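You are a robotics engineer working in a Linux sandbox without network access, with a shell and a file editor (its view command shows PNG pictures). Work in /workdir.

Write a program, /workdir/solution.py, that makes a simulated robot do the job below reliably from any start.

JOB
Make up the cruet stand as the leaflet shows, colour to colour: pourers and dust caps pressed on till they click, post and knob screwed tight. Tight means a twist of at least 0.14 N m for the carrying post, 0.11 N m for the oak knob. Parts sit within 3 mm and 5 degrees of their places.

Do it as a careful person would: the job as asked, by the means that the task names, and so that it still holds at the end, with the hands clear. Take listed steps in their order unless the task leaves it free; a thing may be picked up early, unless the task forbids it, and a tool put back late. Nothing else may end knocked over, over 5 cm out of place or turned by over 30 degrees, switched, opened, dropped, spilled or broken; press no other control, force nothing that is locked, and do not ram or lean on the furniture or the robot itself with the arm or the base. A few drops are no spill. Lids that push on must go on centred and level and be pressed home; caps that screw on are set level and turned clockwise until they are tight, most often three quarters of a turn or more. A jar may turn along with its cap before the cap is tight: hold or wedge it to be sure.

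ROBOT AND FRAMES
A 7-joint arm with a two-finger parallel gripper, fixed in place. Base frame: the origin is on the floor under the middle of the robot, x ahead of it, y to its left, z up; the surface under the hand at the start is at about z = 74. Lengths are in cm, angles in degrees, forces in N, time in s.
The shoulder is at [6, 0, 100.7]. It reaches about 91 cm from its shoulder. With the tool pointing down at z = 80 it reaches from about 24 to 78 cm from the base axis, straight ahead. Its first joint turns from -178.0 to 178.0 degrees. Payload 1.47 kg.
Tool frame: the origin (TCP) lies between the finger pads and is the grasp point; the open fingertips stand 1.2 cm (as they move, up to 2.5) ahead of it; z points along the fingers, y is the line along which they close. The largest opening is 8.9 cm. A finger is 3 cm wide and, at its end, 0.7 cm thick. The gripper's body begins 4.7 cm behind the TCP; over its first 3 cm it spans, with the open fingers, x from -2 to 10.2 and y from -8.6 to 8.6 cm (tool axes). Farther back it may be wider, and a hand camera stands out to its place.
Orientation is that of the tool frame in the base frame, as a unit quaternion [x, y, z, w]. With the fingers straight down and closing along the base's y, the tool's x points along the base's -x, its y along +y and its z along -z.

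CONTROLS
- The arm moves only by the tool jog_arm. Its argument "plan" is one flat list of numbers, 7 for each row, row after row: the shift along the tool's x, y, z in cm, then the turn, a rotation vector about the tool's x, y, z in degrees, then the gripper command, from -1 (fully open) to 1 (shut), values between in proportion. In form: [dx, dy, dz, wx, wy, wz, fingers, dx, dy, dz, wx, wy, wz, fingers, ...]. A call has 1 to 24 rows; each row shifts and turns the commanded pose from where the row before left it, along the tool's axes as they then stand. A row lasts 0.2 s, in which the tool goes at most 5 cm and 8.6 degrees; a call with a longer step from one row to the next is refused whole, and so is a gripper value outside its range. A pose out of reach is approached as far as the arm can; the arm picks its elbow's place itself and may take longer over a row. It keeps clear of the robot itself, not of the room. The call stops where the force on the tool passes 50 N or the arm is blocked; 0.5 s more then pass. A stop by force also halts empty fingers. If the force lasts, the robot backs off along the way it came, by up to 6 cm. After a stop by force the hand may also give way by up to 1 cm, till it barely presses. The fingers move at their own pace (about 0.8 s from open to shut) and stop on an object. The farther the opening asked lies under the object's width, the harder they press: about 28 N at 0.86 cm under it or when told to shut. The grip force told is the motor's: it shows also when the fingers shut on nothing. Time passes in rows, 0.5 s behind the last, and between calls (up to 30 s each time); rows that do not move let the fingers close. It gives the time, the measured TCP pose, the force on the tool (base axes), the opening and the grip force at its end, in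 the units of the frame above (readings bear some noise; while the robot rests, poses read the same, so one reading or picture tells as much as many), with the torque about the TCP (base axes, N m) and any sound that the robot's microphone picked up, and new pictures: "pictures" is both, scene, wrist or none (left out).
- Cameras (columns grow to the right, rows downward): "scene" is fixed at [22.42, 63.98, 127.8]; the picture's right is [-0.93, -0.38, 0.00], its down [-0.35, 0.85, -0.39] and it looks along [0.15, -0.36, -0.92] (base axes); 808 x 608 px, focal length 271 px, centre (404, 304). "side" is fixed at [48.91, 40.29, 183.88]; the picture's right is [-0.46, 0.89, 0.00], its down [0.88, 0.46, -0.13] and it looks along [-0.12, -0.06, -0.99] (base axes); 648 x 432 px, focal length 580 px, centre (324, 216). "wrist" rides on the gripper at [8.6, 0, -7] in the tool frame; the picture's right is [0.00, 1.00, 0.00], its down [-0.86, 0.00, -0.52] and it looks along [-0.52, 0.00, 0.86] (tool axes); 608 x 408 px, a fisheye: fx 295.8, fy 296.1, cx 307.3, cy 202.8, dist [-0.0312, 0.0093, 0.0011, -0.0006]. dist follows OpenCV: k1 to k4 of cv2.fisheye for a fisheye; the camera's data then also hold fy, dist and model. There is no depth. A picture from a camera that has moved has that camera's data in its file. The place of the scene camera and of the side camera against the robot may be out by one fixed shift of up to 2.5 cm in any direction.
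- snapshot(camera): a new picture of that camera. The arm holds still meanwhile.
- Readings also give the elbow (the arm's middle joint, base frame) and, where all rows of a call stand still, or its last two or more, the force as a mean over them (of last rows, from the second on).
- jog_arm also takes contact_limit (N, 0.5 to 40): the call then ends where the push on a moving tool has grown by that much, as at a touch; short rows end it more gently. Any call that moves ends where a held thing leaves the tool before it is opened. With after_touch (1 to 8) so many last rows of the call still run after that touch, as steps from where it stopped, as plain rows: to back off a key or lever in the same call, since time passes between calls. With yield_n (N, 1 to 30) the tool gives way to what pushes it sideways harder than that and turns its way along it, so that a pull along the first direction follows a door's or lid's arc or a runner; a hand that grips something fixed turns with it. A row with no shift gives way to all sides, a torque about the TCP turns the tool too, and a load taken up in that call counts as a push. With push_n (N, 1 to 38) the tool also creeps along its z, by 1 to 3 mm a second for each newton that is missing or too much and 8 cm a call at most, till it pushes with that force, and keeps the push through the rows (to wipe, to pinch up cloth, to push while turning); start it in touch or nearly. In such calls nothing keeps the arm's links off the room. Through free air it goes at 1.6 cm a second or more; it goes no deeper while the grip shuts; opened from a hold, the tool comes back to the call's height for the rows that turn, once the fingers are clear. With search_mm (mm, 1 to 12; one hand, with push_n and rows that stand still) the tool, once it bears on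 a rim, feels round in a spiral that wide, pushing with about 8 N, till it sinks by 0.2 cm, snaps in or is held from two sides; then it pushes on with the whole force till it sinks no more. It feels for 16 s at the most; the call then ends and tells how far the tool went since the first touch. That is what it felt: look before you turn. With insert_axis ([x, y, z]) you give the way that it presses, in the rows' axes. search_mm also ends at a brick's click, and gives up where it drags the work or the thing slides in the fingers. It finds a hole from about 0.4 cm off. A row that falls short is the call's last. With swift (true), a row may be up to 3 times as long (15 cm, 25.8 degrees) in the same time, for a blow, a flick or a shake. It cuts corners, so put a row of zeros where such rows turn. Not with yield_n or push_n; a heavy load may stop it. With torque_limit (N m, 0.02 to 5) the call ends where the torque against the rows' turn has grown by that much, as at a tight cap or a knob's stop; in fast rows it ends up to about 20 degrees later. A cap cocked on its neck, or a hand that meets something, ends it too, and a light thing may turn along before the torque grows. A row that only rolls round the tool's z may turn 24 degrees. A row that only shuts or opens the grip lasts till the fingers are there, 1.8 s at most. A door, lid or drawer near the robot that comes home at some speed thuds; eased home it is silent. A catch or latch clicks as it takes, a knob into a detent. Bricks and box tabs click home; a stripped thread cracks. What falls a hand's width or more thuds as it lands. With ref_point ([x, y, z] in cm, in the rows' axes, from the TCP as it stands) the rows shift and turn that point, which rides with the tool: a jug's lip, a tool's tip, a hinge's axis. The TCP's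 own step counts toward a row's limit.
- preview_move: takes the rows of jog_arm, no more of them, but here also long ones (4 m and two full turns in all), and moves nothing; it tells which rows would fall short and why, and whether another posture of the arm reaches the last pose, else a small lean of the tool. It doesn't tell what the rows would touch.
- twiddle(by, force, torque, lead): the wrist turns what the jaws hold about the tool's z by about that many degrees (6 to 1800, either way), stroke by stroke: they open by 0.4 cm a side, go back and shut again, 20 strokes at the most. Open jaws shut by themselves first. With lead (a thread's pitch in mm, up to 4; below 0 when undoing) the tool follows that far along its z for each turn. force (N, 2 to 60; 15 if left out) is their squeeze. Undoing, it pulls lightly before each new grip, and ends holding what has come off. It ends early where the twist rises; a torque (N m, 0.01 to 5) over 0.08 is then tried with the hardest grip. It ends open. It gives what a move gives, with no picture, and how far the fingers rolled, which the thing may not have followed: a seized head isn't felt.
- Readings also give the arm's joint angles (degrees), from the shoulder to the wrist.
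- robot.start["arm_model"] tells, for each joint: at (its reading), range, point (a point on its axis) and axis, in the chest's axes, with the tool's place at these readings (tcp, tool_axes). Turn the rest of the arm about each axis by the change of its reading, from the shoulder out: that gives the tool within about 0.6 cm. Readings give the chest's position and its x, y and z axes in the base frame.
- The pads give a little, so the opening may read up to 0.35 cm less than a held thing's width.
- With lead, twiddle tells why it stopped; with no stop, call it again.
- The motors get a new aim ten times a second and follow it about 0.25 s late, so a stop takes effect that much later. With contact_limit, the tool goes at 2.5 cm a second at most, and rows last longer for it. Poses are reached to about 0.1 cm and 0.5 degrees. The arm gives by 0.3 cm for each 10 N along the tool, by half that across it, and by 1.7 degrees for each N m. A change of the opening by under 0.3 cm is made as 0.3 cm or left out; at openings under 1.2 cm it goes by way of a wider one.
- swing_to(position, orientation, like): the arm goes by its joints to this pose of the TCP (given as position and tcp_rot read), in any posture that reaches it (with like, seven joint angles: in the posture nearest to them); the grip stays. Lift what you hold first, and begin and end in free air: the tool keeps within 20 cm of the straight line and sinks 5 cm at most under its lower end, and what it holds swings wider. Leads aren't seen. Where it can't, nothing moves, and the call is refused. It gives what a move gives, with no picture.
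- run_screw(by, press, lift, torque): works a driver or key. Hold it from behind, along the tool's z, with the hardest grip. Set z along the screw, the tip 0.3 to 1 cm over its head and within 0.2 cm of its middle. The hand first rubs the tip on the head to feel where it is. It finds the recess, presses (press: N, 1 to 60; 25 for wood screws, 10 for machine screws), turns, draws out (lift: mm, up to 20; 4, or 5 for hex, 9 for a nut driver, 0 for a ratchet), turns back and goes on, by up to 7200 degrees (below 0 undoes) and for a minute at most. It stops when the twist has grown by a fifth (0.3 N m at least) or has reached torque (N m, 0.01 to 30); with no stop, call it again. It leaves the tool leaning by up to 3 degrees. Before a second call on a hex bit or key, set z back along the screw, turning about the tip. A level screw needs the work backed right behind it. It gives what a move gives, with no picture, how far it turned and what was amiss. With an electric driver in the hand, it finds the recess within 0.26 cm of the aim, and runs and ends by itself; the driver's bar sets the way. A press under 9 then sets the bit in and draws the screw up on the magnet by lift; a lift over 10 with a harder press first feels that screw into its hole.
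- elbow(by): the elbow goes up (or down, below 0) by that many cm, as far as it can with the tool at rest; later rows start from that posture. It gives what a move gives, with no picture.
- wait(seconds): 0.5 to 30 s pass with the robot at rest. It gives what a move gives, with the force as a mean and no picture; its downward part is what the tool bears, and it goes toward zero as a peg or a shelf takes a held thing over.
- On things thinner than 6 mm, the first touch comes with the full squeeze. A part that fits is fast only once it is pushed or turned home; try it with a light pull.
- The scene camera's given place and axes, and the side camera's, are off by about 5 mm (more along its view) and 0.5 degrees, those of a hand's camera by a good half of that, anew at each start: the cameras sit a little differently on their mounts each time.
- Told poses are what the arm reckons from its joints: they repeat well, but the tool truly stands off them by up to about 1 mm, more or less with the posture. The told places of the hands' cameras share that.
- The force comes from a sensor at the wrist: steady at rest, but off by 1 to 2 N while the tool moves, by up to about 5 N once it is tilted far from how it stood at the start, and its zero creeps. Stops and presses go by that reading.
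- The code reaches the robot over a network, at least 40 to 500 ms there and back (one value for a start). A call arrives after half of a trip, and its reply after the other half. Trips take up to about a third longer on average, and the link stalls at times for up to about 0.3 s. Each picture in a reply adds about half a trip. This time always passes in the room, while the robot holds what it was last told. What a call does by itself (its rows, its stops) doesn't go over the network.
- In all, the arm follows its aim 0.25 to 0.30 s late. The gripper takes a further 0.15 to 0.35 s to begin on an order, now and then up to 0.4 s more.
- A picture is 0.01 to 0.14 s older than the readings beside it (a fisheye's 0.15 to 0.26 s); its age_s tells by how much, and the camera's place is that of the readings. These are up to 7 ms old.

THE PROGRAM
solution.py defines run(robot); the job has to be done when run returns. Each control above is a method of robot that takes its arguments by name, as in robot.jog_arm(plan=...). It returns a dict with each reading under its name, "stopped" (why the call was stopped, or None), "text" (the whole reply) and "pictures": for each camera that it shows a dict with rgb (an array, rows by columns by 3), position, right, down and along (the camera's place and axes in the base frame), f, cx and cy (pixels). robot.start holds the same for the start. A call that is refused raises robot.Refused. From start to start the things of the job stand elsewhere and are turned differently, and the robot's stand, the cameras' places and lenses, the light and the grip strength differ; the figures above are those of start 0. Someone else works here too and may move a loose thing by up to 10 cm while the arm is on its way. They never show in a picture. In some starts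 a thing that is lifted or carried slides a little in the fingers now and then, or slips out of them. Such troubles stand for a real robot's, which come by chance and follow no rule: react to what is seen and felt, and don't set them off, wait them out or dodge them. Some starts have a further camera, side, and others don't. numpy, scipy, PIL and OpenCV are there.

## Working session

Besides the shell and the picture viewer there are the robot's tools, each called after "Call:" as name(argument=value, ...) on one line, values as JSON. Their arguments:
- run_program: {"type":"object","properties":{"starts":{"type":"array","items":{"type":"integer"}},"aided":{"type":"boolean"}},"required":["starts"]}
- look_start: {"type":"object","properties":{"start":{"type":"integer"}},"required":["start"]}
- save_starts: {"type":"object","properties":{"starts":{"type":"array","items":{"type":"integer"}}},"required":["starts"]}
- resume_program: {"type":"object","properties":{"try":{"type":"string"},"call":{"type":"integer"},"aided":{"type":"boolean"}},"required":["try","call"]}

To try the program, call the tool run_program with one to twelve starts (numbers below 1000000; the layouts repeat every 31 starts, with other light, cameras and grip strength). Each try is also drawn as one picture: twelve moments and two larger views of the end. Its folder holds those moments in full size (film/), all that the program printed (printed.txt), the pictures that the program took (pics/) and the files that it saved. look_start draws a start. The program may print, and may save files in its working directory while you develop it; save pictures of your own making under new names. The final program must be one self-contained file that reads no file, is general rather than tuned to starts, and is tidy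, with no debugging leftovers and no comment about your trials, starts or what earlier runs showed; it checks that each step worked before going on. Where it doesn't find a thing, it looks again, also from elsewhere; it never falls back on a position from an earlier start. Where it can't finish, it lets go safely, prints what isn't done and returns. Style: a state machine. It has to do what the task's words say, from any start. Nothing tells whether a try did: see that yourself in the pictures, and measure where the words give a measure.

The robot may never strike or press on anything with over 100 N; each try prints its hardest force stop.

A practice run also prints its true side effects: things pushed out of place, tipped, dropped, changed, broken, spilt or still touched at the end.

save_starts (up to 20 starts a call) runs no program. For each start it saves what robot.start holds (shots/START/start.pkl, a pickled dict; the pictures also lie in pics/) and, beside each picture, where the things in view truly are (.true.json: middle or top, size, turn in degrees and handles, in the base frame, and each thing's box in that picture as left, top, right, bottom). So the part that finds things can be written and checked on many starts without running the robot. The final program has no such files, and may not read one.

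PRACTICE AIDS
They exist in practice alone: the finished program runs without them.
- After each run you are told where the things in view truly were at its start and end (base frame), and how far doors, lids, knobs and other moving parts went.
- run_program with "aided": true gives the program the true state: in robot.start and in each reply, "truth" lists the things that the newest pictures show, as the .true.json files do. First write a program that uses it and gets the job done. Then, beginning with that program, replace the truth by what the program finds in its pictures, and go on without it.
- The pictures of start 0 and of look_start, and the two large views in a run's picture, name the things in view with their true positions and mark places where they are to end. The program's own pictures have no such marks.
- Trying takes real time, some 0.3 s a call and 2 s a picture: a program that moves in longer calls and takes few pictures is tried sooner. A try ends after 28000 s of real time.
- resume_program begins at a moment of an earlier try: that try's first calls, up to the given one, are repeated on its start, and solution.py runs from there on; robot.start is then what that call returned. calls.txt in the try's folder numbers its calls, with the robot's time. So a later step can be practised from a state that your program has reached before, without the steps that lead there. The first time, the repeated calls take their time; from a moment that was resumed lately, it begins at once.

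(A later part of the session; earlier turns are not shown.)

```bash
cd /workdir && cat src/c_parts.py src/d_room.py
```

```text
# ---------------------------------------------------------------- the parts

BASE_TOP = TABLE + 2.9
WELLS = {"blue": (4.7, -4.7, 0), "red": (-4.7, -4.7, 0), "yellow": (4.7, 4.7, 0), "green": (-4.7, 4.7, 0)}
RING = Shape((3.39, 0), (2.84, 0))
LEVEL = np.eye(3)
LEAFLET_SLOPE = math.tan(math.radians(30))


@dataclass(frozen=True)
class Kind:
    """A sort of part. Heights are of its foot, or counted up from its foot."""

    name: str
    rest: float            # where it waits
    entry: float           # where it first meets the stand
    seat: float            # where it ends
    hold: float            # the fingertips when it is gripped upright
    waist: float           # the middle of what is gripped
    width: float           # between the fingers
    body: tuple            # cylinders (radius, top) that cover it
    shape: Shape = None    # its coloured or wooden piece, as far as it shows when it waits
    area: tuple = None     # least and most of that piece that a camera sees, in cm2
    likeness: float = 0    # least share of that piece's outline to believe in it
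    whole: Shape = None    # all of that piece
    tilts: tuple = (0,)    # at which it comes to rest after a fall
    torque: float = 0      # N m to screw it home
    lead: float = 0        # of its thread, in mm
    turns: float = 0       # that its thread takes
    clicks: bool = False

    @property
    def length(self):
        return self.body[-1][1]

    @property
    def balls(self):
        """Balls (height, radius) along its axis that cover it."""
        bottoms = [0] + [top for _, top in self.body]
        return [(height, radius) for (radius, top), bottom in zip(self.body, bottoms)
                for height in np.linspace(min(bottom + radius, top), top, math.ceil((top - bottom) / 2) + 1)]

    def foot_height(self, tilt):
        """Of its foot over what it rests on at this tilt."""
        lying = self.body[0][0] - self.waist * math.cos(math.radians(tilt))
        return {0: 0, 180: self.length}.get(abs(tilt), lying)


POST = Kind("post", rest=74.5, entry=78.2, seat=76.8, hold=16.5, waist=17.7, width=2.27,
            body=((1.2, 19.0), (0.3, 20.4)), likeness=0.33, tilts=(0, 88), torque=0.2, lead=1.0, turns=4)
CRUET = Kind("cruet", rest=TABLE, entry=76.9, seat=75.2, hold=11.7, waist=12.7, width=2.27,
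             body=((2.45, 11.0), (1.3, 13.8)), shape=Shape((2.41, 4.0), (2.42, 7.87)), area=(2, 70), likeness=0.45,
             tilts=(0, 90))
COLLAR = Kind("collar", rest=TABLE, entry=89.0, seat=86.4, hold=0.05, waist=0.6, width=3.94, body=((2.0, 1.1),),
              shape=Shape((1.27, 0.1), (1.97, 0.15), (2.02, 1.1), (1.25, 1.1)), area=(4, 16), likeness=0.6)
POURER = Kind("pourer", rest=75.4, entry=89.0, seat=87.2, hold=1.8, waist=2.35, width=2.6,
              body=((1.3, 3.3), (0.45, 7.2)), shape=Shape((0, 2.0), (1.28, 2.0), (1.28, 2.85), (0, 2.85)),
              area=(0.8, 9), likeness=0.35, tilts=(0, 90), clicks=True,
              whole=Shape((0, 0), (0.72, 0), (0.87, 0.4), (0.87, 1.8), (1.28, 1.81), (1.28, 2.85), (0, 2.85)))
CAP = Kind("cap", rest=TABLE, entry=94.4, seat=93.0, hold=0.5, waist=0.9, width=1.47, body=((0.75, 1.8),),
           shape=Shape((0, 0), (0.71, 0), (0.74, 1.62), (0.55, 1.82), (0, 1.82), count=32),
           area=(1.1, 4.5), likeness=0.65, tilts=(0, 90, 180), clicks=True)
KNOB = Kind("knob", rest=TABLE, entry=97.2, seat=96.0, hold=1.4, waist=2.87, width=3.82, body=((1.9, 4.33),),
            shape=Shape((0, 0), (1.08, 0), (1.08, 1.4), (1.69, 2.03), (1.92, 2.87), (1.72, 3.78), (0.96, 4.12),
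                        (0, 4.33)),
            area=(7, 19), likeness=0.6, tilts=(0, 71, 180), torque=0.16, lead=0.7, turns=6)
# Heights along the post, its radius there, and 1 where its streaks run lengthwise or -1 where they end.
STREAKS = np.array([(-1, 0.65, -1), (-0.1, 0.65, -1), *((height, 0.65, 1) for height in np.linspace(0.5, 16, 9)),
                    (17.3, 1.15, 1), (18, 1.15, 1), (18.8, 1.15, 1), (19.3, 1.15, -1), (21, 0.65, -1)])
RACK = {"red": 0.0, "green": 4.5, "blue": 9.0, "yellow": 13.5, None: 18.8}


@dataclass(eq=False)
class Part:
    """One part; its colour is that of the well it belongs to."""

    kind: Kind
    colour: str = None
    foot: np.ndarray = None
    tilt: float = 0.0
    yaw: float = 0.0       # the bearing towards which it is tilted
    astray: bool = False   # it was dropped or put down, and may rest any way round
    fitted: bool = False

    def __str__(self):
        return f"{self.kind.name} ({self.colour})" if self.colour else self.kind.name

    @property
    def tint(self):
        return "wood" if self.kind in (COLLAR, KNOB) else self.colour

    @property
    def shape(self):
        return self.kind.whole if self.astray and self.kind.whole else self.kind.shape

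    @property
    def lies(self):
        return 45 < abs(self.tilt) < 135

    @property
    def racked(self):
        return self.kind.rest > TABLE and not self.astray

    @property
    def raised(self):
        """Whether it rests in the rack or on the stand rather than on the table."""
        return self.foot[2] - self.kind.foot_height(self.tilt) > TABLE + 0.3

    @property
    def lift(self):
        """How far it has to rise to be clear."""
        return 3.3 if self.raised else 2.0

    @property
    def up(self):
        return tipped(self.tilt, self.yaw)[:, 2]

    @property
    def waist(self):
        return self.foot + self.kind.waist * self.up

    def at(self, foot, tilt=0.0, yaw=0.0):
        """The same part, thought of as being there."""
        return replace(self, foot=foot, tilt=tilt, yaw=yaw)

    def adopt(self, other):
        self.foot, self.tilt, self.yaw = other.foot, other.tilt, other.yaw

    def item(self, view):
        """Its outline in a view, as settle takes it."""
        return view, self.shape, self.tint, self.foot, tipped(self.tilt, self.yaw)

    def blocks(self):
        """The obstacles that cover it."""
        if not self.tilt:
            return [block(self.foot, radius, self.foot[2] + top) for radius, top in self.kind.body]
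        centres = [(self.foot + height * self.up, radius) for height, radius in self.kind.balls]
        return [block(centre, radius, centre[2] + radius) for centre, radius in centres]


def plan_grid(x, y, z):
    """A grid of points at the level z."""
    return np.stack([*np.meshgrid(x, y, indexing="ij"), np.full((len(x), len(y)), z)], -1)


def spot_base(view):
    """Looks for the four coloured rings; gives x, y and turn of the base, or None."""
    grid = plan_grid(np.arange(-60, 90, 0.4), np.arange(-75, 90, 0.4), BASE_TOP)
    pixels = view.project(grid)
    radius = np.hypot(*np.mgrid[-13:14, -13:14]) * 0.4
    ring, beside = abs(radius - 3.1) < 0.45, (abs(radius - 3.1) > 0.9) & (radius < 5.2)
    kernel = np.float32(ring / ring.sum() - beside / beside.sum())
    likeness = {}
    for colour in COLOURS:
        tinted = np.clip(np.nan_to_num(view.read(view.tint(colour), pixels)) / TINTS[colour][1] * 2 - 0.7, 0, 1)
        likeness[colour] = np.clip(cv2.dilate(cv2.filter2D(tinted, -1, kernel), np.ones((3, 3))), 0, None) ** 0.5
    best, found = 0.47, None
    for yaw in range(-180, 180, 5):
        score = sum(np.roll(likeness[c], -np.round(turn(yaw * UP) @ WELLS[c] / 0.4).astype(int)[:2], (0, 1))
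                    for c in COLOURS) / 4
        if score.max() > best:
            best, found = score.max(), np.array([*grid[np.unravel_index(score.argmax(), score.shape)][:2], yaw])
    return found


def rings(view, base):
    """The outlines of the base's coloured rings in a view, as settle takes them."""
    return [(view, RING, c, at_height(base, BASE_TOP) + turn(base[2] * UP) @ WELLS[c], LEVEL) for c in COLOURS]


def calibrate(views, base):
    """Finds the base and how the camera sits on its mount, from several views of the rings."""
    def scene(values):
        for view in views:
            view.correct(values[3:])
        return [item for view in views for item in rings(view, values[:3])]

    values, found = settle(scene, [*base, 0, 0, 0, 0, 0, 0], [1, 1, 3, 0.3, 0.3, 0.6, 0.3, 0.3, 0.3], (9, 6, 4, 2, 2))
    return values[:3], values[3:], found


def shows_right_end(cap, view):
    """From 1, where the end of a cap that faces the camera is open or shut as it should be, to -1."""
    axes = tipped(cap.tilt, cap.yaw)
    facing = unit(view.origin - cap.waist) @ axes[:, 2]
    ring = np.array([heading(angle) for angle in range(0, 360, 45)])
    points = cap.foot + (np.array([0.15 * ring, 0.6 * ring]) + (facing > 0) * cap.kind.length * UP) @ axes.T
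    middle, rim = view.read(view.value, view.project(points)).mean(1)
    shut = np.clip(np.nan_to_num(middle / max(rim, 0.01), nan=0.75) / 0.2 - 3.75, -1, 1)
    return shut * np.clip(3 * facing, -1, 1)


def shows_neck(cruet, view):
    """From 1, where the pale green neck of a cruet is where it should be, to 0."""
    points = cruet.waist + np.linspace(-0.6, 0.6, 5)[None, :, None] * cruet.up
    red, green, _ = np.nan_to_num(view.read(view.rgb, view.project(points))).mean((0, 1))
    return np.clip((green - red) / 0.06, 0, 1)


def locate(guess, views, spread=0.5, rise=0.0):
    """Fits a part near where it is thought to be; gives it as seen, and the share of its outline in each view."""
    def posed(p):
        return guess.at(p[:3] - guess.kind.waist * tipped(guess.tilt, p[3])[:, 2], guess.tilt, p[3])

    reach = min(max(spread * max(view.scale(guess.foot) for view in views), 3), 10)
    values, found = settle(lambda p: [*map(posed(p).item, views)], [*guess.waist, guess.yaw],
                           [spread, spread, rise, 15 * guess.lies], (reach, 0.6 * reach, 2))
    seen = posed(values)
    if seen.kind is CAP and seen.astray:
        found *= [0.85 + 0.2 * shows_right_end(seen, view) for view in views]
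    if seen.kind is CRUET and seen.lies:
        found *= [0.6 + 0.6 * shows_neck(seen, view) for view in views]
    return seen, found


def agreement(part, views):
    """How well the two best views show a part here, though each may see it a little aside."""
    fits = [locate(part, [view], 0.2) for view in views]
    return np.mean(sorted(found[0] * math.exp(-gap(seen.waist, part.waist) ** 2) for seen, found in fits)[-2:])


def blobs(part, view):
    """The middle and the area, in pixels, of each patch that has this part's tint."""
    tint = view.tint(part.tint)
    count, labels, boxes, _ = cv2.connectedComponentsWithStats(np.uint8(tint > TINTS[part.tint][1]))
    for label in range(1, count):
        left, top, width, height, area = boxes[label]
        if 12 <= area <= 25000:
            window = np.s_[top:top + height, left:left + width]
            patch = labels[window] == label
            if part.astray or not part.shape.painted:
                yield np.array(center_of_mass(patch))[::-1] + (left, top), area
            if part.shape.painted:
                purest = np.maximum(patch * tint[window] - 0.8 * np.percentile(tint[window][patch], 95), 0)
                yield np.array(center_of_mass(purest))[::-1] + (left, top), area


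def spot(part, view, plausible):
    """All ways in which the picture seems to show this part, as pairs of the part seen and how well it fits."""
    kind, shape, sightings = part.kind, part.shape, []
    stances = list(itertools.product((TABLE, BASE_TOP), kind.tilts)) if part.astray else [(kind.rest, 0)]
    for (pixel, area), (floor, tilt) in itertools.product(blobs(part, view), stances):
        middle = view.hit(pixel, floor + kind.foot_height(tilt) + shape.middle * math.cos(math.radians(tilt)))
        if shape.painted and not tilt:
            middle = middle + 0.8 * shape.radius * unit(at_height(middle - view.origin, 0))
        if kind.area[0] < area / view.scale(middle) ** 2 < kind.area[1] and plausible(middle, floor):
            guesses = [part.at(middle - shape.middle * tipped(tilt, yaw)[:, 2], tilt, yaw)
                       for yaw in range(0, 360, 30 if 0 < tilt < 180 else 360)]
            fits = [locate(guess, [view], 0.5 * shape.radius) for guess in guesses]
            sightings += sorted(((seen, found[0]) for seen, found in fits), key=lambda fit: fit[1])[-2:]
    return sightings


def streakiness(view, posts, blur):
    """How well a picture shows the steel's lengthwise streaks on each post, given by its points at the STREAKS."""
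    _, radius, sign = STREAKS.T[..., None]
    offsets = radius * [-1, -1, 0, 1, 1] + [-0.5, 0, 0, 0, 0.5]
    weights = sign * [0, 1, 1, 1, 0] - (sign > 0) * [0.5, 0, 0, 0, 0.5]
    # Directions in the picture are complex numbers; squared, they are alike for both sides of a streak.
    slope = cv2.Sobel(view.value, -1, 1, 0) + 1j * cv2.Sobel(view.value, -1, 0, 1)
    grain = slope ** 2 / (abs(slope) ** 2 + 0.08)
    grain = cv2.GaussianBlur(np.dstack([grain.real, grain.imag]), (0, 0), max(blur * view.scale(posts[0, 0]), 0.7))
    pixels = view.project(posts + 0.35 * UP)[:, :, None] @ [1, 1j]      # the gleam is on the upper side
    across = 1j * np.exp(1j * np.angle(np.gradient(pixels, axis=1)))
    spots = (pixels + across * offsets * view.scale(posts)[..., None]).reshape(len(posts), -1)
    seen = np.nan_to_num(view.read(grain, np.dstack([spots.real, spots.imag]))) @ [1, 1j]
    return np.sum((seen.reshape(-1, *weights.shape) / across ** 2).real * weights, (1, 2)) / weights[weights > 0].sum()


def spot_leaflet(views, base):
    """Finds the leaning leaflet by the layout of its print; gives its foot's middle and its bearing."""
    def patches(*boxes):
        return np.array([(aside + a * wide, height + b * high) for aside, height, wide, high in boxes
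                         for a in (-1, 0, 1) for b in (-1, 0, 1)])

    printed = patches((-10, 4.5, 2.7, 2.4), (-10, 4.5, 1.5, 1.5), (10, 4, 1.7, 0.9),
                      (15.3, 19.3, 2.5, 0.8), (-5, 19.3, 1.7, 1))
    blank = patches(*[(aside, 4.4, 2.6, 2.3) for aside in (-16.8, -3.3, 3.4, 16.8)], (-15, 12, 3, 2))
    aside, height = np.vstack([printed, blank]).T
    weights = np.concatenate([np.full(len(printed), 1.0), np.full(len(blank), -1.0)])
    inks = [cv2.GaussianBlur(np.clip((0.65 - view.rgb.min(2)) / 0.25, 0, 1) - 0.5, (0, 0), 2) for view in views]
    best = np.array([bearing(base), 26.0, 0.0])
    for spans, steps in (((60, 19, 32), (4, 1.5, 1.5)), ((4, 2, 2), (1, 0.4, 0.4))):
        angles, depths, shifts = (middle + np.arange(-span, span + 0.1, step)
                                  for middle, span, step in zip(best, spans, steps))
        trials, scores = np.array(list(itertools.product(depths, shifts))), []
        for angle in angles:
            out, left = heading(angle), heading(angle + 90)
            sheet = aside[:, None] * left + height[:, None] * (UP + LEAFLET_SLOPE * out)
            points = at_height(base, TABLE) + (trials @ [out, left])[:, None] + sheet
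            inked = sum(np.nan_to_num(view.read(ink, view.project(points))) for view, ink in zip(views, inks))
            scores.append(inked @ weights)
        i, j = np.unravel_index(np.argmax(scores), np.shape(scores))
        best = np.array([angles[i], *trials[j]])
    return at_height(base, TABLE) + best[1:] @ [heading(best[0]), heading(best[0] + 90)], best[0]


# ---------------------------------------------------------------- room to move in
# A pose is (x, y, z, twist, pitch). At twist 0 the camera is on the side away from the
# shoulder; pitch tips the fingers towards the camera's side.

SHOULDER = np.array([6.0, 0.0, 100.7])
UPPER_ARM, FOREARM, STRETCH, FOLD = 29.8, 35.1, 63.9, 17.0
LEAST_PITCH, MOST_PITCH = -41, 71
MAST, MAST_RADIUS = np.array([-10.5, 16.5]), 3.0
MAST_AZIMUTH = 105     # further left, the forearm passes the robot's mast only with the elbow swung right
OPEN = 8.88
FINGERTIP = 2.5        # ahead of the TCP, with the fingers nearly shut
MARGIN = 0.4           # the least room in which to take or fit a part
CAMERA = np.array([8.6, 0.0, -7.0])


def azimuth(points):
    """The bearing of points from the shoulder."""
    points = np.asarray(points, float)
    return np.degrees(np.arctan2(points[..., 1] - SHOULDER[1], points[..., 0] - SHOULDER[0]))


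def pose_at(point, twist=0.0, pitch=0.0):
    return np.array([*point[:3], twist, pitch], float)


def raised(pose, by):
    return pose + [0, 0, by, 0, 0]


def shifted(poses, by):
    """The poses moved along the table, with the hand turned as before."""
    moved = poses + [*by, 0, 0]
    moved[..., 3] += azimuth(moved) - azimuth(poses)
    return moved


def tool_axes(poses):
    """The tool's x, y and z, as columns, at each pose."""
    yaw, pitch = np.radians(azimuth(poses) - poses[..., 3]), np.radians(poses[..., 4:5])
    level = np.stack([np.cos(yaw), np.sin(yaw), 0 * yaw], -1)
    return np.stack([level * np.cos(pitch) + UP * np.sin(pitch), np.cross(-UP, level),
                     level * np.sin(pitch) - UP * np.cos(pitch)], -1)


def between(a, b, step):
    """Poses from a (left out) to b, at most step cm and 8 degrees apart."""
    angle = abs(b[3] - a[3]) + abs(b[4] - a[4]) + 1.3 * abs(wrap(azimuth(b) - azimuth(a)))
    count = max(1, math.ceil(np.linalg.norm(b[:3] - a[:3]) / step), math.ceil(angle / 8.0))
    return a + np.outer(np.arange(1, count + 1) / count, b - a)


def hand_balls(width):
    """Balls (x, y, z, radius) in the tool's frame that cover the hand."""
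    half = width / 2
    tip = math.sqrt(5.7 ** 2 - (half - 0.8) ** 2) - 3.18
    balls = [(9.2, 0, -7.6, 2.4), (6.3, 0, -10.5, 1.5), (0, 0, -10.5, 3.8), (0, 0, -14.5, 4.6),
             (-4.5, 0, -14.5, 3.0), (0, 0, -20, 4.8), (0, 0, -25, 5.0)]
    for s in (1, -1):
        balls += [(0, 1.8 * s, -6.9, 2.3), (0, s * (half + 2.4), -5.6, 2.0), (0, s * (half / 2 + 3.6), -9, 1.8),
                  (0, s * (half + 1.0), tip - 3.6, 1.6), (0, s * (half + 0.45), tip - 0.5, 0.55)]
        balls += [(x, s * (half + 0.45), tip - back, 0.55) for x in (-1, 1) for back in (0.5, 1.7)]
    return np.array(balls, float)


def block(centre, radius, top, half=(0, 0), yaw=0):
    """An obstacle: an upright cylinder, or a box with half sides."""
    return (centre[0], centre[1], radius, top, *half, math.cos(math.radians(yaw)), math.sin(math.radians(yaw)))


def distance(blocks, points):
    """From each point to the nearest block."""
    x, y, radius, top, half_x, half_y, c, s = np.array(blocks, np.float32).reshape(-1, 8).T
    points = points.astype(np.float32)
    dx, dy = points[..., :1] - x, points[..., 1:2] - y
    u, v = np.maximum(abs(dx * c + dy * s) - half_x, 0), np.maximum(abs(dy * c - dx * s) - half_y, 0)
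    aside, above = np.maximum(np.sqrt(u * u + v * v) - radius, 0), np.maximum(points[..., 2:] - top, 0)
    return np.sqrt(np.min(aside * aside + above * above, -1, initial=1e4))


class Space:
    """Tells how much room the arm has, with its opening and its load, and finds ways."""

    def __init__(self, blocks, walls, width, load=()):
        self.blocks, self.walls = np.array(blocks), walls
        self.hand = hand_balls(width)
        self.load = np.array(load, float).reshape(-1, 4)

    def room(self, poses):
        """The least clearance at each pose; negative where the pose is out of reach."""
        axes, tcp = tool_axes(poses), poses[:, :3]
        along, out = axes[:, :, 2], at_height(-SHOULDER, 0) + tcp * [1, 1, 0]
        wrist = tcp - 24.7 * along - 7.6 * unit(out - along * np.sum(out * along, 1, keepdims=True))
        span = np.linalg.norm(wrist - SHOULDER, axis=1, keepdims=True)
        line = (wrist - SHOULDER) / span
        part = (span ** 2 + UPPER_ARM ** 2 - FOREARM ** 2) / (2 * span)
        rise = np.sqrt(np.maximum(UPPER_ARM ** 2 - part ** 2, 0))
        elbow = SHOULDER + part * line + rise * unit(UP - line * line[:, 2:])
        balls = np.vstack([self.hand, self.load])
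        centres = np.concatenate([tcp[:, None] + balls[:, :3] @ axes.transpose(0, 2, 1),
                                  wrist[:, None] + np.linspace(0, 0.84, 7)[:, None] * (elbow - wrist)[:, None]], 1)
        radii = np.concatenate([balls[:, 3], [6.0] + [5.2] * 6])
        things = np.minimum(distance(self.blocks, centres), self.walls(centres)) - radii
        table = (centres[..., 2] - radii - TABLE)[:, radii > 1]
        mast = (np.linalg.norm(centres[..., :2] - MAST, axis=2) - MAST_RADIUS - radii)[:, :len(balls) + 1]
        reach = np.column_stack([STRETCH - span, span - FOLD, np.linalg.norm(out, axis=1) - 20,
                                 poses[:, 4] - LEAST_PITCH, MOST_PITCH - poses[:, 4]])
        return np.hstack([things, table, mast, MARGIN + 4 * reach]).min(1)

    def way(self, start, goal, height_cost=0.0, margin=2.0):
        """The corners of a way from start to goal that keeps this margin, except near its ends; or None.

        Where there is no room at its beginning, it first leads straight up.
        """
        lifts = np.array([raised(start, by) for by in range(9)])
        start = lifts[np.minimum(self.room(lifts), 0).argmax()]
        ends = np.array([start, goal])
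        tight = np.maximum(self.room(ends), -2)

        def clear(pairs):
            runs = [between(a, b, 2.0) for a, b in pairs]
            poses = np.vstack(runs)
            from_ends = np.linalg.norm(poses[:, None, :3] - ends[:, :3], axis=2)
            need = np.min(tight + 0.04 * margin ** 2 * from_ends, 1, initial=margin)
            spare = self.room(poses) - need
            return np.minimum.reduceat(spare, np.cumsum([0] + [len(r) for r in runs[:-1]])) > -0.15

        def cost(a, b):
            length = np.linalg.norm(b[..., :3] - a[..., :3], axis=-1) + 0.5 * abs(b[..., 3] - a[..., 3]) / 8
            return length * (1 + height_cost * ((a[..., 2] + b[..., 2]) / 2 - TABLE))

        sides = []
        for end in ends:
            out, left = heading(azimuth(end)), heading(azimuth(end) + 90)
            levels = [z for z in {end[2], *ends[:, 2], end[2] + 3, end[2] + 8, 101, 107, 115} if z >= end[2]]
            corners = [pose_at(at_height(end[:3] + a * out + b * left, z), *end[3:])
                       for a in (0, 7, -7, -16, -27) for b in (0, 10, -10) for z in levels]
            sides.append(np.array(corners)[clear([(end, c) for c in corners])])
        first, last = sides
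        order = np.argsort(cost(start, first)[:, None] + cost(first[:, None], last) + cost(last, goal), axis=None)
        for batch in np.array_split(order, len(order) // 25 + 1):
            pairs = [(first[i // len(last)], last[i % len(last)]) for i in batch]
            for pair in itertools.compress(pairs, clear(pairs) if pairs else ()):
                return [start, *pair, goal]
        return None
```

```bash
cd /workdir && cat src/e_table.py src/f_arm.py
```

```text
# ---------------------------------------------------------------- what is on the table

class Table:
    """Where the base, the rack, the leaflet and the parts are, as last seen."""

    def __init__(self):
        self.base = self.rack = self.leaflet = self.held = None
        self.sides = (0.0, 0.0)
        self.homes = []
        self.chance = np.random.default_rng(0)
        self.parts = [Part(POST), *(Part(kind, colour) for kind in (CRUET, COLLAR, POURER, CAP) for colour in COLOURS),
                      Part(KNOB)]

    def of(self, kind, colour=None):
        return next(p for p in self.parts if p.kind is kind and p.colour == colour)

    def waiting(self, *kinds):
        """The parts of these kinds that are neither fitted nor held."""
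        return [p for p in self.parts if p.kind in kinds and not p.fitted and p is not self.held]

    def due(self):
        """The kind of part that the leaflet asks for next, or None."""
        return next((p.kind for p in self.parts if not p.fitted), None)

    def column(self, part):
        """The part and all others that belong over the same spot of the base."""
        return [p for p in self.parts if p is part or (p.fitted and p.colour == part.colour)]

    def place_for(self, part):
        """Where the part's foot is to end."""
        well = turn(self.base[2] * UP) @ WELLS[part.colour] if part.colour else 0
        return at_height(self.base, part.kind.seat) + well

    def at_place(self, part):
        """Whether the part is in or on its place, though it may not be home."""
        place = self.place_for(part)
        return gap(part.foot, place) < 1.5 and part.foot[2] > place[2] - 0.5

    def furniture(self, sunk=0.0):
        """The blocks of the base and the rack."""
        blocks = [block(self.base, 0, BASE_TOP - sunk, (8.7, 8.7), self.base[2])]
        if self.rack is not None:
            blocks.append(block(self.rack + 9.5 * heading(self.rack[2]), 0, 77.1 - sunk, (12.1, 2.8), self.rack[2]))
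        return blocks

    def blocks(self, skip=(), sunk=0.0):
        return self.furniture(sunk) + [block for p in self.parts if p.foot is not None and p not in (self.held, *skip)
                                       for block in p.blocks()]

    def walls(self, points):
        """From each point to the leaflet or the wall behind it."""
        foot, angle = self.leaflet
        depth, aside = (points - foot) @ heading(angle), (points - foot) @ heading(angle + 90)
        before = ((points[..., 2] - TABLE) * LEAFLET_SLOPE - depth) / math.hypot(1, LEAFLET_SLOPE)
        sheet = np.hypot(np.maximum(before, 0), np.maximum(abs(aside) - 21.5, 0))
        return np.minimum(sheet, 18 - depth)

    def bounds(self, points):
        """The same, with the two ends of the work place."""
        aside = (points - self.leaflet[0]) @ heading(self.leaflet[1] + 90)
        return np.min([self.walls(points), aside - self.sides[0], self.sides[1] - aside], 0)

    def clearance(self, points):
        """From each point to all that is in the way."""
        return np.minimum(distance(self.blocks(), points), self.bounds(points))

    def space(self, width, load=(), skip=(), sunk=0.0):
        return Space(self.blocks(skip, sunk), self.bounds, width, load)

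    def shows(self, view, point, skip=()):
        """Whether a point is within reach and no known thing hides it."""
        sight = point + np.arange(0, 25, 0.7)[:, None] * unit(view.origin - point)
        return (20 < gap(point, SHOULDER) < 92 and self.walls(sight[:6]).min() > 0
                and distance(self.blocks(skip), sight).min() > 0)

    def free_spots(self):
        """Clear spots, best first. They lie between places where parts stood, and so on the table."""
        spots = np.array([a + share * (b - a) for a, b in itertools.combinations(self.homes, 2)
                          for share in (0.25, 0.5, 0.75)])
        clear = self.clearance(spots)
        inwards = spots @ heading(self.leaflet[1])
        score = (np.minimum(clear, 12) + np.minimum(inwards - inwards.min(), 12)
                 - 0.3 * abs(np.linalg.norm((spots - SHOULDER)[:, :2], axis=1) - 52))
        chosen = []
        for i in np.argsort(-score):
            if clear[i] > 4 and azimuth(spots[i]) < MAST_AZIMUTH and all(gap(spots[i], s) > 6 for s in chosen):
                chosen.append(spots[i])
        return chosen

    def move_base(self, base):
        """Takes the base's new place and, if it has really moved, that of all that stands on it."""
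        moved = gap(base, self.base) > 0.4 or abs(wrap(base[2] - self.base[2])) > 3
        for part in self.parts:
            if part.fitted and moved:
                arm = part.foot - at_height(self.base, 0)
                part.foot = at_height(base, 0) + turn((base[2] - self.base[2]) * UP) @ arm
        self.base = base

    def see_base(self, view):
        """Checks the base's place in a picture; tells whether it was seen."""
        for attempt in range(2):
            guess = spot_base(view) if attempt else self.base
            if guess is not None:
                reaches = (7, 4, 2) if attempt else (4, 2, 2)
                base, found = settle(lambda p: rings(view, p), guess, [0.5, 0.5, 2], reaches)
                if np.sort(found)[-3:].mean() > 0.3:
                    self.move_base(base)
                    return True
        return False

    def see_rack(self, views):
        """Finds the rack, and so the post, by the row of pourers; tells whether it was seen."""
        inside = [p for p in self.waiting(POURER, POST) if p.racked]
        pourers = [p for p in inside if p.kind is POURER]

        def slotted(part, rack):
            return part.at(at_height(rack + RACK[part.colour] * heading(rack[2]), part.kind.rest))

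        def fit(guess):
            rack, found = settle(lambda r: [slotted(p, r).item(view) for p in pourers for view in views],
                                 guess, [0.4, 0.4, 2], (4, 2))
            return np.sort(found.reshape(len(pourers), -1))[:, -2:].mean(), rack

        score, rack = fit(self.rack) if self.rack is not None and pourers else (0, None)
        for view in views if score < POURER.likeness else ():
            row = [(RACK[p.colour], seen.foot) for p in pourers
                   for seen, found in spot(p, view, lambda point, _: self.shows(view, point, inside)) if found > 0.25]
            for (a, first), (b, second) in itertools.product(row, row):
                if (b > a or len(pourers) == 1) and abs(gap(first, second) - (b - a)) < 0.6:
                    yaw = bearing(second - first) if b > a else self.rack[2]
                    score, rack = max((score, rack), fit(at_height(first - a * heading(yaw), yaw)), key=lambda f: f[0])
            if score > 1.3 * POURER.likeness:
                break
        if score >= POURER.likeness:
            self.rack = rack
            for part in inside:
                part.adopt(slotted(part, rack))
        return score >= POURER.likeness

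    def see_part(self, part, views, near=None):
        """Searches the pictures for a loose part, anywhere or near a point; tells whether it was seen."""
        sightings = []
        # From afar, a collar has nearly the outline of the knob.
        doubles = [p.foot for p in self.waiting(COLLAR) if p.foot is not None and part.kind is KNOB]

        def plausible(point, floor):
            return ((near is None or gap(point, near) < 14) and self.shows(view, point, [part])
                    and all(gap(point, foot) > 3 for foot in doubles)
                    and (floor == TABLE or distance(self.furniture(), at_height(point, TABLE)) == 0)
                    and (part.astray or all(gap(point, seen.foot) > 0.8 for seen, _ in sightings)))

        for view in views:
            for guess, found in spot(part, view, plausible):
                if found > 0.8 * part.kind.likeness:
                    seen, _ = locate(guess, views, 0.3, float(guess.raised))
                    sightings.append((seen, agreement(seen, views)))
        sightings = [(seen, score - 0.01 * max(gap(seen.foot, self.base) - 25, 0)) for seen, score in sightings
                     if score > part.kind.likeness]
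        if sightings:
            part.adopt(max(sightings, key=lambda sighting: sighting[1])[0])
        return bool(sightings)

    def see_post(self, post, views, near=None):
        """The same for the post, which has no colour: random poses are rated, and the best varied less and less."""
        chance, (heights, radii, signs) = self.chance, STREAKS.T
        middles = chance.choice(self.homes if near is None else [at_height(near, TABLE)], 30000)
        middles += chance.uniform(-18, 18, middles.shape) * [1, 1, 0]
        ups = chance.normal(size=middles.shape) * [1, 1, 0.15]
        ups[::8] = UP
        for step in np.geomspace(0.6, 0.05, 16):
            lying = unit(ups)[:, 2] < 0.85
            ups = np.where(lying[:, None], unit(ups), UP)
            posts = middles[:, None] + (heights[:, None] - POST.length / 2) * ups[:, None]
            floors = np.where(distance(self.furniture(), posts * [1, 1, 0]) > 0, TABLE, BASE_TOP)
            sunk = np.where(lying[:, None], floors + radii, TABLE + heights) - posts[..., 2]
            posts[..., 2] += np.maximum(sunk[:, signs > 0].max(1, keepdims=True), 0)
            middles = posts[:, 0] + (POST.length / 2 - heights[0]) * ups
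            scores = np.mean([streakiness(view, posts, step / 2) for view in views], 0) * (self.walls(middles) > 1)
            # Of poses that look alike, it rests in the lowest.
            ranks = np.argsort(0.005 / step * lying * (middles[:, 2] - TABLE) - scores)
            score, up, foot = scores[ranks[0]], ups[ranks[0]], middles[ranks[0]] - POST.length / 2 * ups[ranks[0]]
            best = np.resize(ranks[:int(300 * step)], 3000)
            shifts, slides, swings = chance.normal(size=(3, 3000, 3)) * np.linspace(0, step, 3000)[:, None]
            flips = np.where(lying[best] & (np.arange(3000) % 7 == 6), -1, 1)[:, None]
            middles = middles[best] + shifts * [1, 1, 2] + (6 * slides[:, :1] + 0.6 * (flips - 1)) * ups[best]
            ups = flips * ups[best] + swings * [0.1, 0.1, 0.2]
        if up[2] == 1:
            on_table = distance(self.furniture(), at_height(foot, TABLE)) > 0
            foot[2] = TABLE if on_table else POST.rest if foot[2] < TABLE + 1.7 else BASE_TOP
        if score > POST.likeness:
            post.adopt(post.at(foot, math.degrees(math.acos(up[2])), bearing(up)))
        return score > POST.likeness

    def see_astray(self, part, views, near=None):
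        """The same, for a part that may have fallen."""
        known, part.astray = part.astray, True
        seen = bool(views) and (self.see_part if part.shape else self.see_post)(part, views, near)
        part.astray = known or seen
        return seen

    def confirm(self, part, views):
        """Fits a part where it is thought to be; tells whether the pictures show it there."""
        rack_seen = part.racked and self.see_rack(views)
        if not part.shape:
            return rack_seen
        seen, found = locate(part, views, 0.2 if part.racked else 0.4)
        if found.max() > part.kind.likeness:
            part.adopt(seen)
        return found.max() > part.kind.likeness

    def identify(self, views):
        """Finds the parts whose places aren't known, the large ones first."""
        for kind in (CRUET, POURER, POST, COLLAR, KNOB, CAP):
            for part in self.waiting(kind):
                if part.foot is None and part.racked:
                    self.see_rack(views)
                elif part.foot is None:
                    (self.see_part if part.shape else self.see_post)(part, views)

    def fence(self, margin):
        """Widens the work place to this margin beyond the outermost parts."""
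        foot, angle = self.leaflet
        aside = (np.array([SHOULDER] + [p.foot for p in self.parts if p.foot is not None]) - foot) @ heading(angle + 90)
        self.sides = (min(self.sides[0], aside.min() - margin), max(self.sides[1], aside.max() + margin))

    def update(self, view):
        """Follows the parts that stand on the table in a new picture."""
        unseen = []
        for part in self.waiting(CRUET, KNOB, COLLAR, CAP):
            if part.foot is not None and not part.astray:
                seen, found = locate(part, [view])
                if found[0] <= part.kind.likeness:
                    unseen.append(part)
                elif np.linalg.norm(seen.foot - view.origin) < 30 or gap(seen.foot, part.foot) > 0.5:
                    part.adopt(seen)
        for part in unseen:
            self.see_part(part, [view], part.foot)


# ---------------------------------------------------------------- the arm

class Arm:
    """Moves the hand through poses and keeps the latest readings."""

    def __init__(self, robot):
        self.robot = robot
        self.fingers = -1.0
        self.fix = np.zeros(6)
        self.heard = ""
        self.elbow_right = False
        self.take(robot.start)

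    def take(self, reply):
        """Takes over the readings of a reply."""
        self.reply = reply
        self.position = np.array(reply["position"], float)
        self.axes = Rotation.from_quat(reply["tcp_rot"]).as_matrix()
        self.width, self.push = reply["width"], reply["ft_force"][2]
        self.joints = np.array(reply["joint angles"], float)
        self.heard += str(reply.get("heard") or "")
        self.fell_short = "out of reach" in reply["text"]
        twist = azimuth(self.position) - bearing(self.axes[:, 1]) - 90
        pitch = math.degrees(math.asin(self.axes[2, 0]))
        self.pose = pose_at(self.position, self.joints[6] + wrap(twist - self.joints[6]), pitch)
        return reply

    def jog(self, rows, pictures="none", **options):
        """Runs rows of six numbers; tells whether they ran to their end."""
        for begin in range(0, len(rows), 24):
            plan = [float(v) for row in rows[begin:begin + 24] for v in (*row, self.fingers)]
            shown = pictures if begin + 24 >= len(rows) else "none"
            if self.take(self.robot.jog_arm(plan=plan, pictures=shown, **options))["stopped"] or self.fell_short:
                return False
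        return True

    def follow(self, corners, step=4.0, rest=0, **options):
        """Goes straight from corner to corner, then rests for some rows."""
        rows, pose, place, axes = [], self.pose, self.position, self.axes
        for corner in corners:
            if np.allclose(corner, pose):
                continue
            rows += [np.zeros(6)] * bool(rows)
            for pose in between(pose, corner, step):
                spin = Rotation.from_matrix(axes.T @ tool_axes(pose)).as_rotvec(degrees=True)
                count = math.ceil(np.linalg.norm(spin) / 8.5 + 1e-9)
                for _ in range(count):
                    rows.append([*(pose[:3] - place) @ axes / count, *spin / count])
                    axes = axes @ turn(spin / count)
                place = pose[:3]
        return self.jog(rows + [np.zeros(6)] * rest, **options)

    def rise(self, by):
        self.follow([raised(self.pose, by)], 1.2)

    def tug(self, by, free):
        """Rises a little. If the pull grows well beyond the free reading, it comes back and tells so."""
        start = self.position
        for step in (0.35, by - 0.35):
            self.jog([[*step / 2 * UP @ self.axes, 0, 0, 0]] * 2 + [np.zeros(6)])
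            if self.push < free - 5:
                self.jog([[*(start - self.position) @ self.axes, 0, 0, 0], np.zeros(6)])
                return True
        return False

    def trim(self, pose, tip=np.zeros(3), within=0.05):
        """Corrects the pose until a point that rides with the tool is in its place."""
        for _ in range(3):
            miss = pose[:3] + tool_axes(pose) @ tip - self.position - self.axes @ tip
            if np.linalg.norm(miss[:2]) < within and abs(miss[2]) < 2 * within:
                break
            self.jog([[*miss @ self.axes, 0, 0, 0], np.zeros(6)])

    def set_fingers(self, width, now=True):
        self.fingers = float(np.clip(1 - 2 * width / OPEN, -1, 1))
        if now:
            self.jog([np.zeros(6)])

    def bear_down(self, most):
        """Presses straight down in small steps, up to a force; tells whether something clicked."""
        start = self.position
        for _ in range(14):
            if "snap" in self.heard or self.push > most or self.position[2] < start[2] - 0.6:
                break
            step = at_height(start - self.position, -0.2)
            self.jog([[*step @ self.axes / 2, 0, 0, 0]] * 2 + [np.zeros(6)])
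        return "snap" in self.heard

    def ease(self):
        """Backs off until the hand no longer presses down."""
        start = self.position
        for _ in range(4):
            if self.push < 4 or self.position[2] > start[2] + 0.1:
                break
            self.jog([[*at_height(start - self.position, 0.035 * self.push) @ self.axes, 0, 0, 0], np.zeros(6)])

    def look(self):
        """The picture that came with the last move, or a new one."""
        pictures = self.reply.pop("pictures", None) or {}
        if "wrist" not in pictures:
            pictures = self.robot.snapshot(camera="wrist")["pictures"]
        return View(pictures["wrist"], self.fix)

    def swing_elbow(self, right=False):
        """Brings the elbow upright, or out to the right; the hand must be in free air."""
        like = np.array([azimuth(self.position), self.joints[1], 0, self.joints[3], 0, self.joints[5], self.pose[3]])
        if right:
            like[1] = 45
            like += (-45, 0, 80, 0, -45, 0, 10)
        self.elbow_right = right
        try:
            self.take(self.robot.swing_to(position=self.reply["position"], orientation=self.reply["tcp_rot"],
                                          like=like.tolist()))
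        except self.robot.Refused:
            self.take(self.robot.elbow(by=15))
```

```bash
cd /workdir && cat src/g_grip.py
```

```text
# ---------------------------------------------------------------- ways to hold a part

TWISTS = np.arange(-130.0, 131.0, 10.0)
PITCHES = (0, 4, 8, 12, 16, 20, 25, 30, 35, 40)
ODD_PITCHES = (-30, -25, -20, -10, 0, 10, 20, 35, 50, 60)     # from end to end of what the table allows
SLACK = 1.8            # by how much the fingers open wider than a part
DETOUR = 16            # the cost of setting a part down to take it again


@dataclass
class Grip:
    """How a part lies in the hand."""

    kind: Kind
    waist: np.ndarray      # in the tool's frame
    pitch: float           # of the hand when the part is upright
    tilt: float = 0        # of the part towards the camera's side, as it was taken
    width: float = 0
    sure: bool = True

    @classmethod
    def planned(cls, kind, pitch=0, tilt=0):
        """The grip at this pitch, with the part's waist in the middle of the pads."""
        depth = min(kind.width / 2 - 0.15, 1.2) if tilt % 180 else kind.waist - kind.hold
        s, c = abs(math.sin(math.radians(pitch))), math.cos(math.radians(pitch))
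        chord = min(depth / max(s, 1e-6), 3)
        waist = [math.copysign(1.5 - chord / 2, -pitch), 0, FINGERTIP - (depth - chord / 2 * s) / c]
        grip = cls(kind, np.array(waist), pitch + tilt, tilt, kind.width)
        if kind is CRUET and tilt:
            # Its neck would twist out of the pads, so a cruet that lies is taken round its body.
            grip.waist, grip.width = grip.waist + 4.5 * grip.up, 2 * kind.shape.radius
        return grip

    @property
    def up(self):
        return turn([0, -self.pitch, 0]) @ -UP

    @property
    def foot(self):
        return self.waist - self.kind.waist * self.up

    @property
    def balls(self):
        """Balls in the tool's frame that cover the part, even if it has slid down."""
        return [(*self.foot + (height - slide) * self.up, radius)
                for height, radius in self.kind.balls for slide in ((0,) if self.sure else (0, 2, 4))]

    @property
    def stances(self):
        """The tilts at which the part can be set down from this grip, best first."""
        tilts = [side * tilt for tilt in self.kind.tilts for side in (1, -1)] if self.sure else []
        tilts = [t for t in tilts if ODD_PITCHES[0] - 2 < self.pitch - t < ODD_PITCHES[-1] + 2]
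        return [*dict.fromkeys(tilts + [self.tilt])]

    def poses(self, waist, twists, tilt=0):
        """The hand's poses with the part's waist at this point."""
        poses = np.array([pose_at(waist, twist, self.pitch - tilt) for twist in twists])
        for _ in range(3):
            poses[:, :3] = waist - tool_axes(poses) @ self.waist
        return poses

    def pose(self, foot, twist):
        """The hand's pose with the part upright on this point."""
        return self.poses(foot + self.kind.waist * UP, [twist])[0]


@dataclass
class Pick:
    """A plan to take a part."""

    cost: float
    grip: Grip
    twist: float
    opening: float

    def pose(self, part):
        return self.grip.poses(part.waist, [self.twist], self.grip.tilt)[0]


def drawn_back(poses, kind):
    """The poses with the fingers drawn back from over a part."""
    back = np.zeros_like(poses)
    back[..., :3] = max(6.0, kind.length - kind.hold + 2.6) * tool_axes(poses)[..., 2]
    return poses - back


def over_table(poses):
    """How high the fingertips' lower corners are over the table."""
    axes = tool_axes(poses)
    return poses[..., 2] + FINGERTIP * axes[..., 2, 2] - 1.5 * abs(axes[..., 2, 0]) - TABLE


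class Planner:
    """Chooses grips and twists that leave the arm room."""

    def __init__(self, table):
        self.table = table
        self.barred = np.zeros((0, 5))

    def bar(self, pose):
        """Keeps later plans away from a pose that the arm didn't get to."""
        self.barred = np.vstack([self.barred, pose])

    def best(self, space, poses, kind, lift, liked=0.0, bonus=0.0):
        """The cost and the pose, among these, with the most room to come, to go and to lift a part."""
        back = drawn_back(poses, kind)
        rooms = bonus + np.min([space.room(p) for p in (poses, (poses + back) / 2, back, raised(poses, lift))], 0)
        barred = np.all(abs(poses[:, None] - self.barred) < (15, 15, 15, 15, 6), 2).any(1)
        costs = 3 / np.clip(rooms, 0.1, 2.5) + (abs(poses[:, 3] - liked) + abs(poses[:, 3])) / 250
        costs[(rooms < MARGIN) | barred | (abs(poses[:, 3]) > TWISTS.max())] = np.inf
        return costs.min(), poses[costs.argmin()]

    def fit(self, part, grip, liked=0.0):
        """The cost and the twist to put a part in its place."""
        kind = part.kind
        if not (grip.sure and LEAST_PITCH < grip.pitch < MOST_PITCH and grip.width < kind.width + 1):
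            return np.inf, liked
        space = self.table.space(kind.width + SLACK, skip=self.table.column(part))
        poses = grip.poses(self.table.place_for(part) + kind.waist * UP, TWISTS)
        cost, pose = self.best(space, poses, kind, kind.entry - kind.seat + 2.0, liked)
        return cost, pose[3]

    def pick(self, part):
        """The best way to take a part, if possible such that it can go straight on.

        Where there is too little room, the fingers open less and may brush against small loose parts.
        """
        table, kind = self.table, part.kind
        skip = table.column(part) if table.at_place(part) else [part]
        small = [p for p in table.waiting(COLLAR, POURER, CAP, KNOB) if not p.racked]
        width = Grip.planned(kind, 0, part.tilt).width
        for slack, ignored, bonus in ((SLACK, [], 0.0), (0.8, small, 0.5)):
            space = table.space(width + slack, skip=skip + ignored, sunk=0.8 * part.raised)
            pitches, picks = ODD_PITCHES if part.tilt else PITCHES + ODD_PITCHES[:4] * (bonus > 0), []
            for pitch, tilt in itertools.product(pitches, {part.tilt, -part.tilt}):
                grip = Grip.planned(kind, pitch, tilt)
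                twists = [wrap(azimuth(part.waist) - part.yaw + 180 * (tilt < 0))] if part.lies else TWISTS
                onward, liked = self.fit(part, grip)
                cost, pose = self.best(space, grip.poses(part.waist, twists, tilt), kind, part.lift, liked, bonus)
                cost += min(onward, DETOUR + abs(grip.stances[0]) / 5) + abs(pitch) / 8
                picks.append(Pick(cost, grip, pose[3], width + slack))
            best = min(picks, key=lambda pick: pick.cost)
            if best.cost < np.inf:
                break
        return best

    def parking(self, part, grip):
        """Where to set a part down so that it is best taken again: the hand's pose and the part as it will rest."""
        kind, options = part.kind, []
        space = self.table.space(grip.width + SLACK)
        for tilt, spot in itertools.product(grip.stances, self.table.free_spots()[:6]):
            waist = spot + (kind.foot_height(tilt) + kind.waist * math.cos(math.radians(tilt))) * UP
            poses = grip.poses(waist, TWISTS, tilt)
            poses[:, 2] += np.maximum(0.1 - over_table(poses), 0)
            for some in np.array_split(poses, 9 if tilt % 180 else 1):
                cost, pose = self.best(space, some, kind, 5.0)
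                yaw = azimuth(pose) - pose[3] + 180 * (tilt < 0)
                rest = part.at(waist - kind.waist * tipped(abs(tilt), yaw)[:, 2], abs(tilt), yaw)
                if cost < np.inf and self.table.clearance(np.linspace(rest.foot, waist, 8)).min() > kind.body[0][0]:
                    options.append((self.pick(rest).cost, pose, rest))
            if any(cost < DETOUR for cost, _, _ in options):
                break
        if not options:
            raise Trouble(f"no room to set down {part}")
        return min(options, key=lambda option: option[0])[1:]

    def dragging(self, part):
        """How to draw a boxed-in part aside with the shut fingers: the hand's pose, and the shift.

        The fingers bear on the part's top, or behind a pourer's flange.
        """
        table, options = self.table, []
        if part.racked or (part.kind in (POST, CRUET) and not part.lies):
            raise Trouble(f"no room to take {part}")
        top = at_height(part.waist, max(block[3] for block in part.blocks()))
        space, others = table.space(0, skip=[part]), table.blocks(skip=[part])
        poses = np.vstack([Grip(part.kind, np.array([-1.5 * np.sign(pitch), 0, FINGERTIP]), pitch).poses(top, TWISTS)
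                           for pitch in (0, 15, -15, 30, -30)])
        angles = (0, 20, -20, 180, 160, 200) if part.lies else range(0, 360, 30)
        for angle, length in itertools.product(angles, (3, 6, 10)):
            steps = np.outer(np.linspace(0, length, 6), heading(part.yaw + angle))
            clear = np.minimum(distance(others, part.waist + steps), table.walls(part.waist + steps))
            starts = shifted(poses, -2.0 * (part.kind is POURER) * unit(steps[-1]))
            rooms = np.min([space.room(shifted(starts, step)) for step in steps], 0)
            if clear.min() > min(clear[0], 3) - 0.2 and rooms.max() > 0:
                cost = min(self.pick(part.at(part.foot + 0.8 * steps[-1], part.tilt, part.yaw)).cost, 60)
                scores = np.minimum(rooms, 1) * (1 - abs(starts[:, 4]) / 100 - abs(starts[:, 3]) / 1000)
                options.append((cost + length / 2 - min(clear[-1], 4), starts[scores.argmax()], steps[-1]))
        if not options:
            raise Trouble(f"no room to take {part}")
        return min(options, key=lambda option: option[0])[1:]

    def pushing(self, part, top, liked):
        """The pose with the shut fingers on a point, or None."""
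        poses = np.array([pose_at(top + FINGERTIP * UP, twist) for twist in TWISTS])
        cost, pose = self.best(self.table.space(0, skip=self.table.column(part)), poses, part.kind, 3.0, liked)
        return pose if cost < np.inf else None
```

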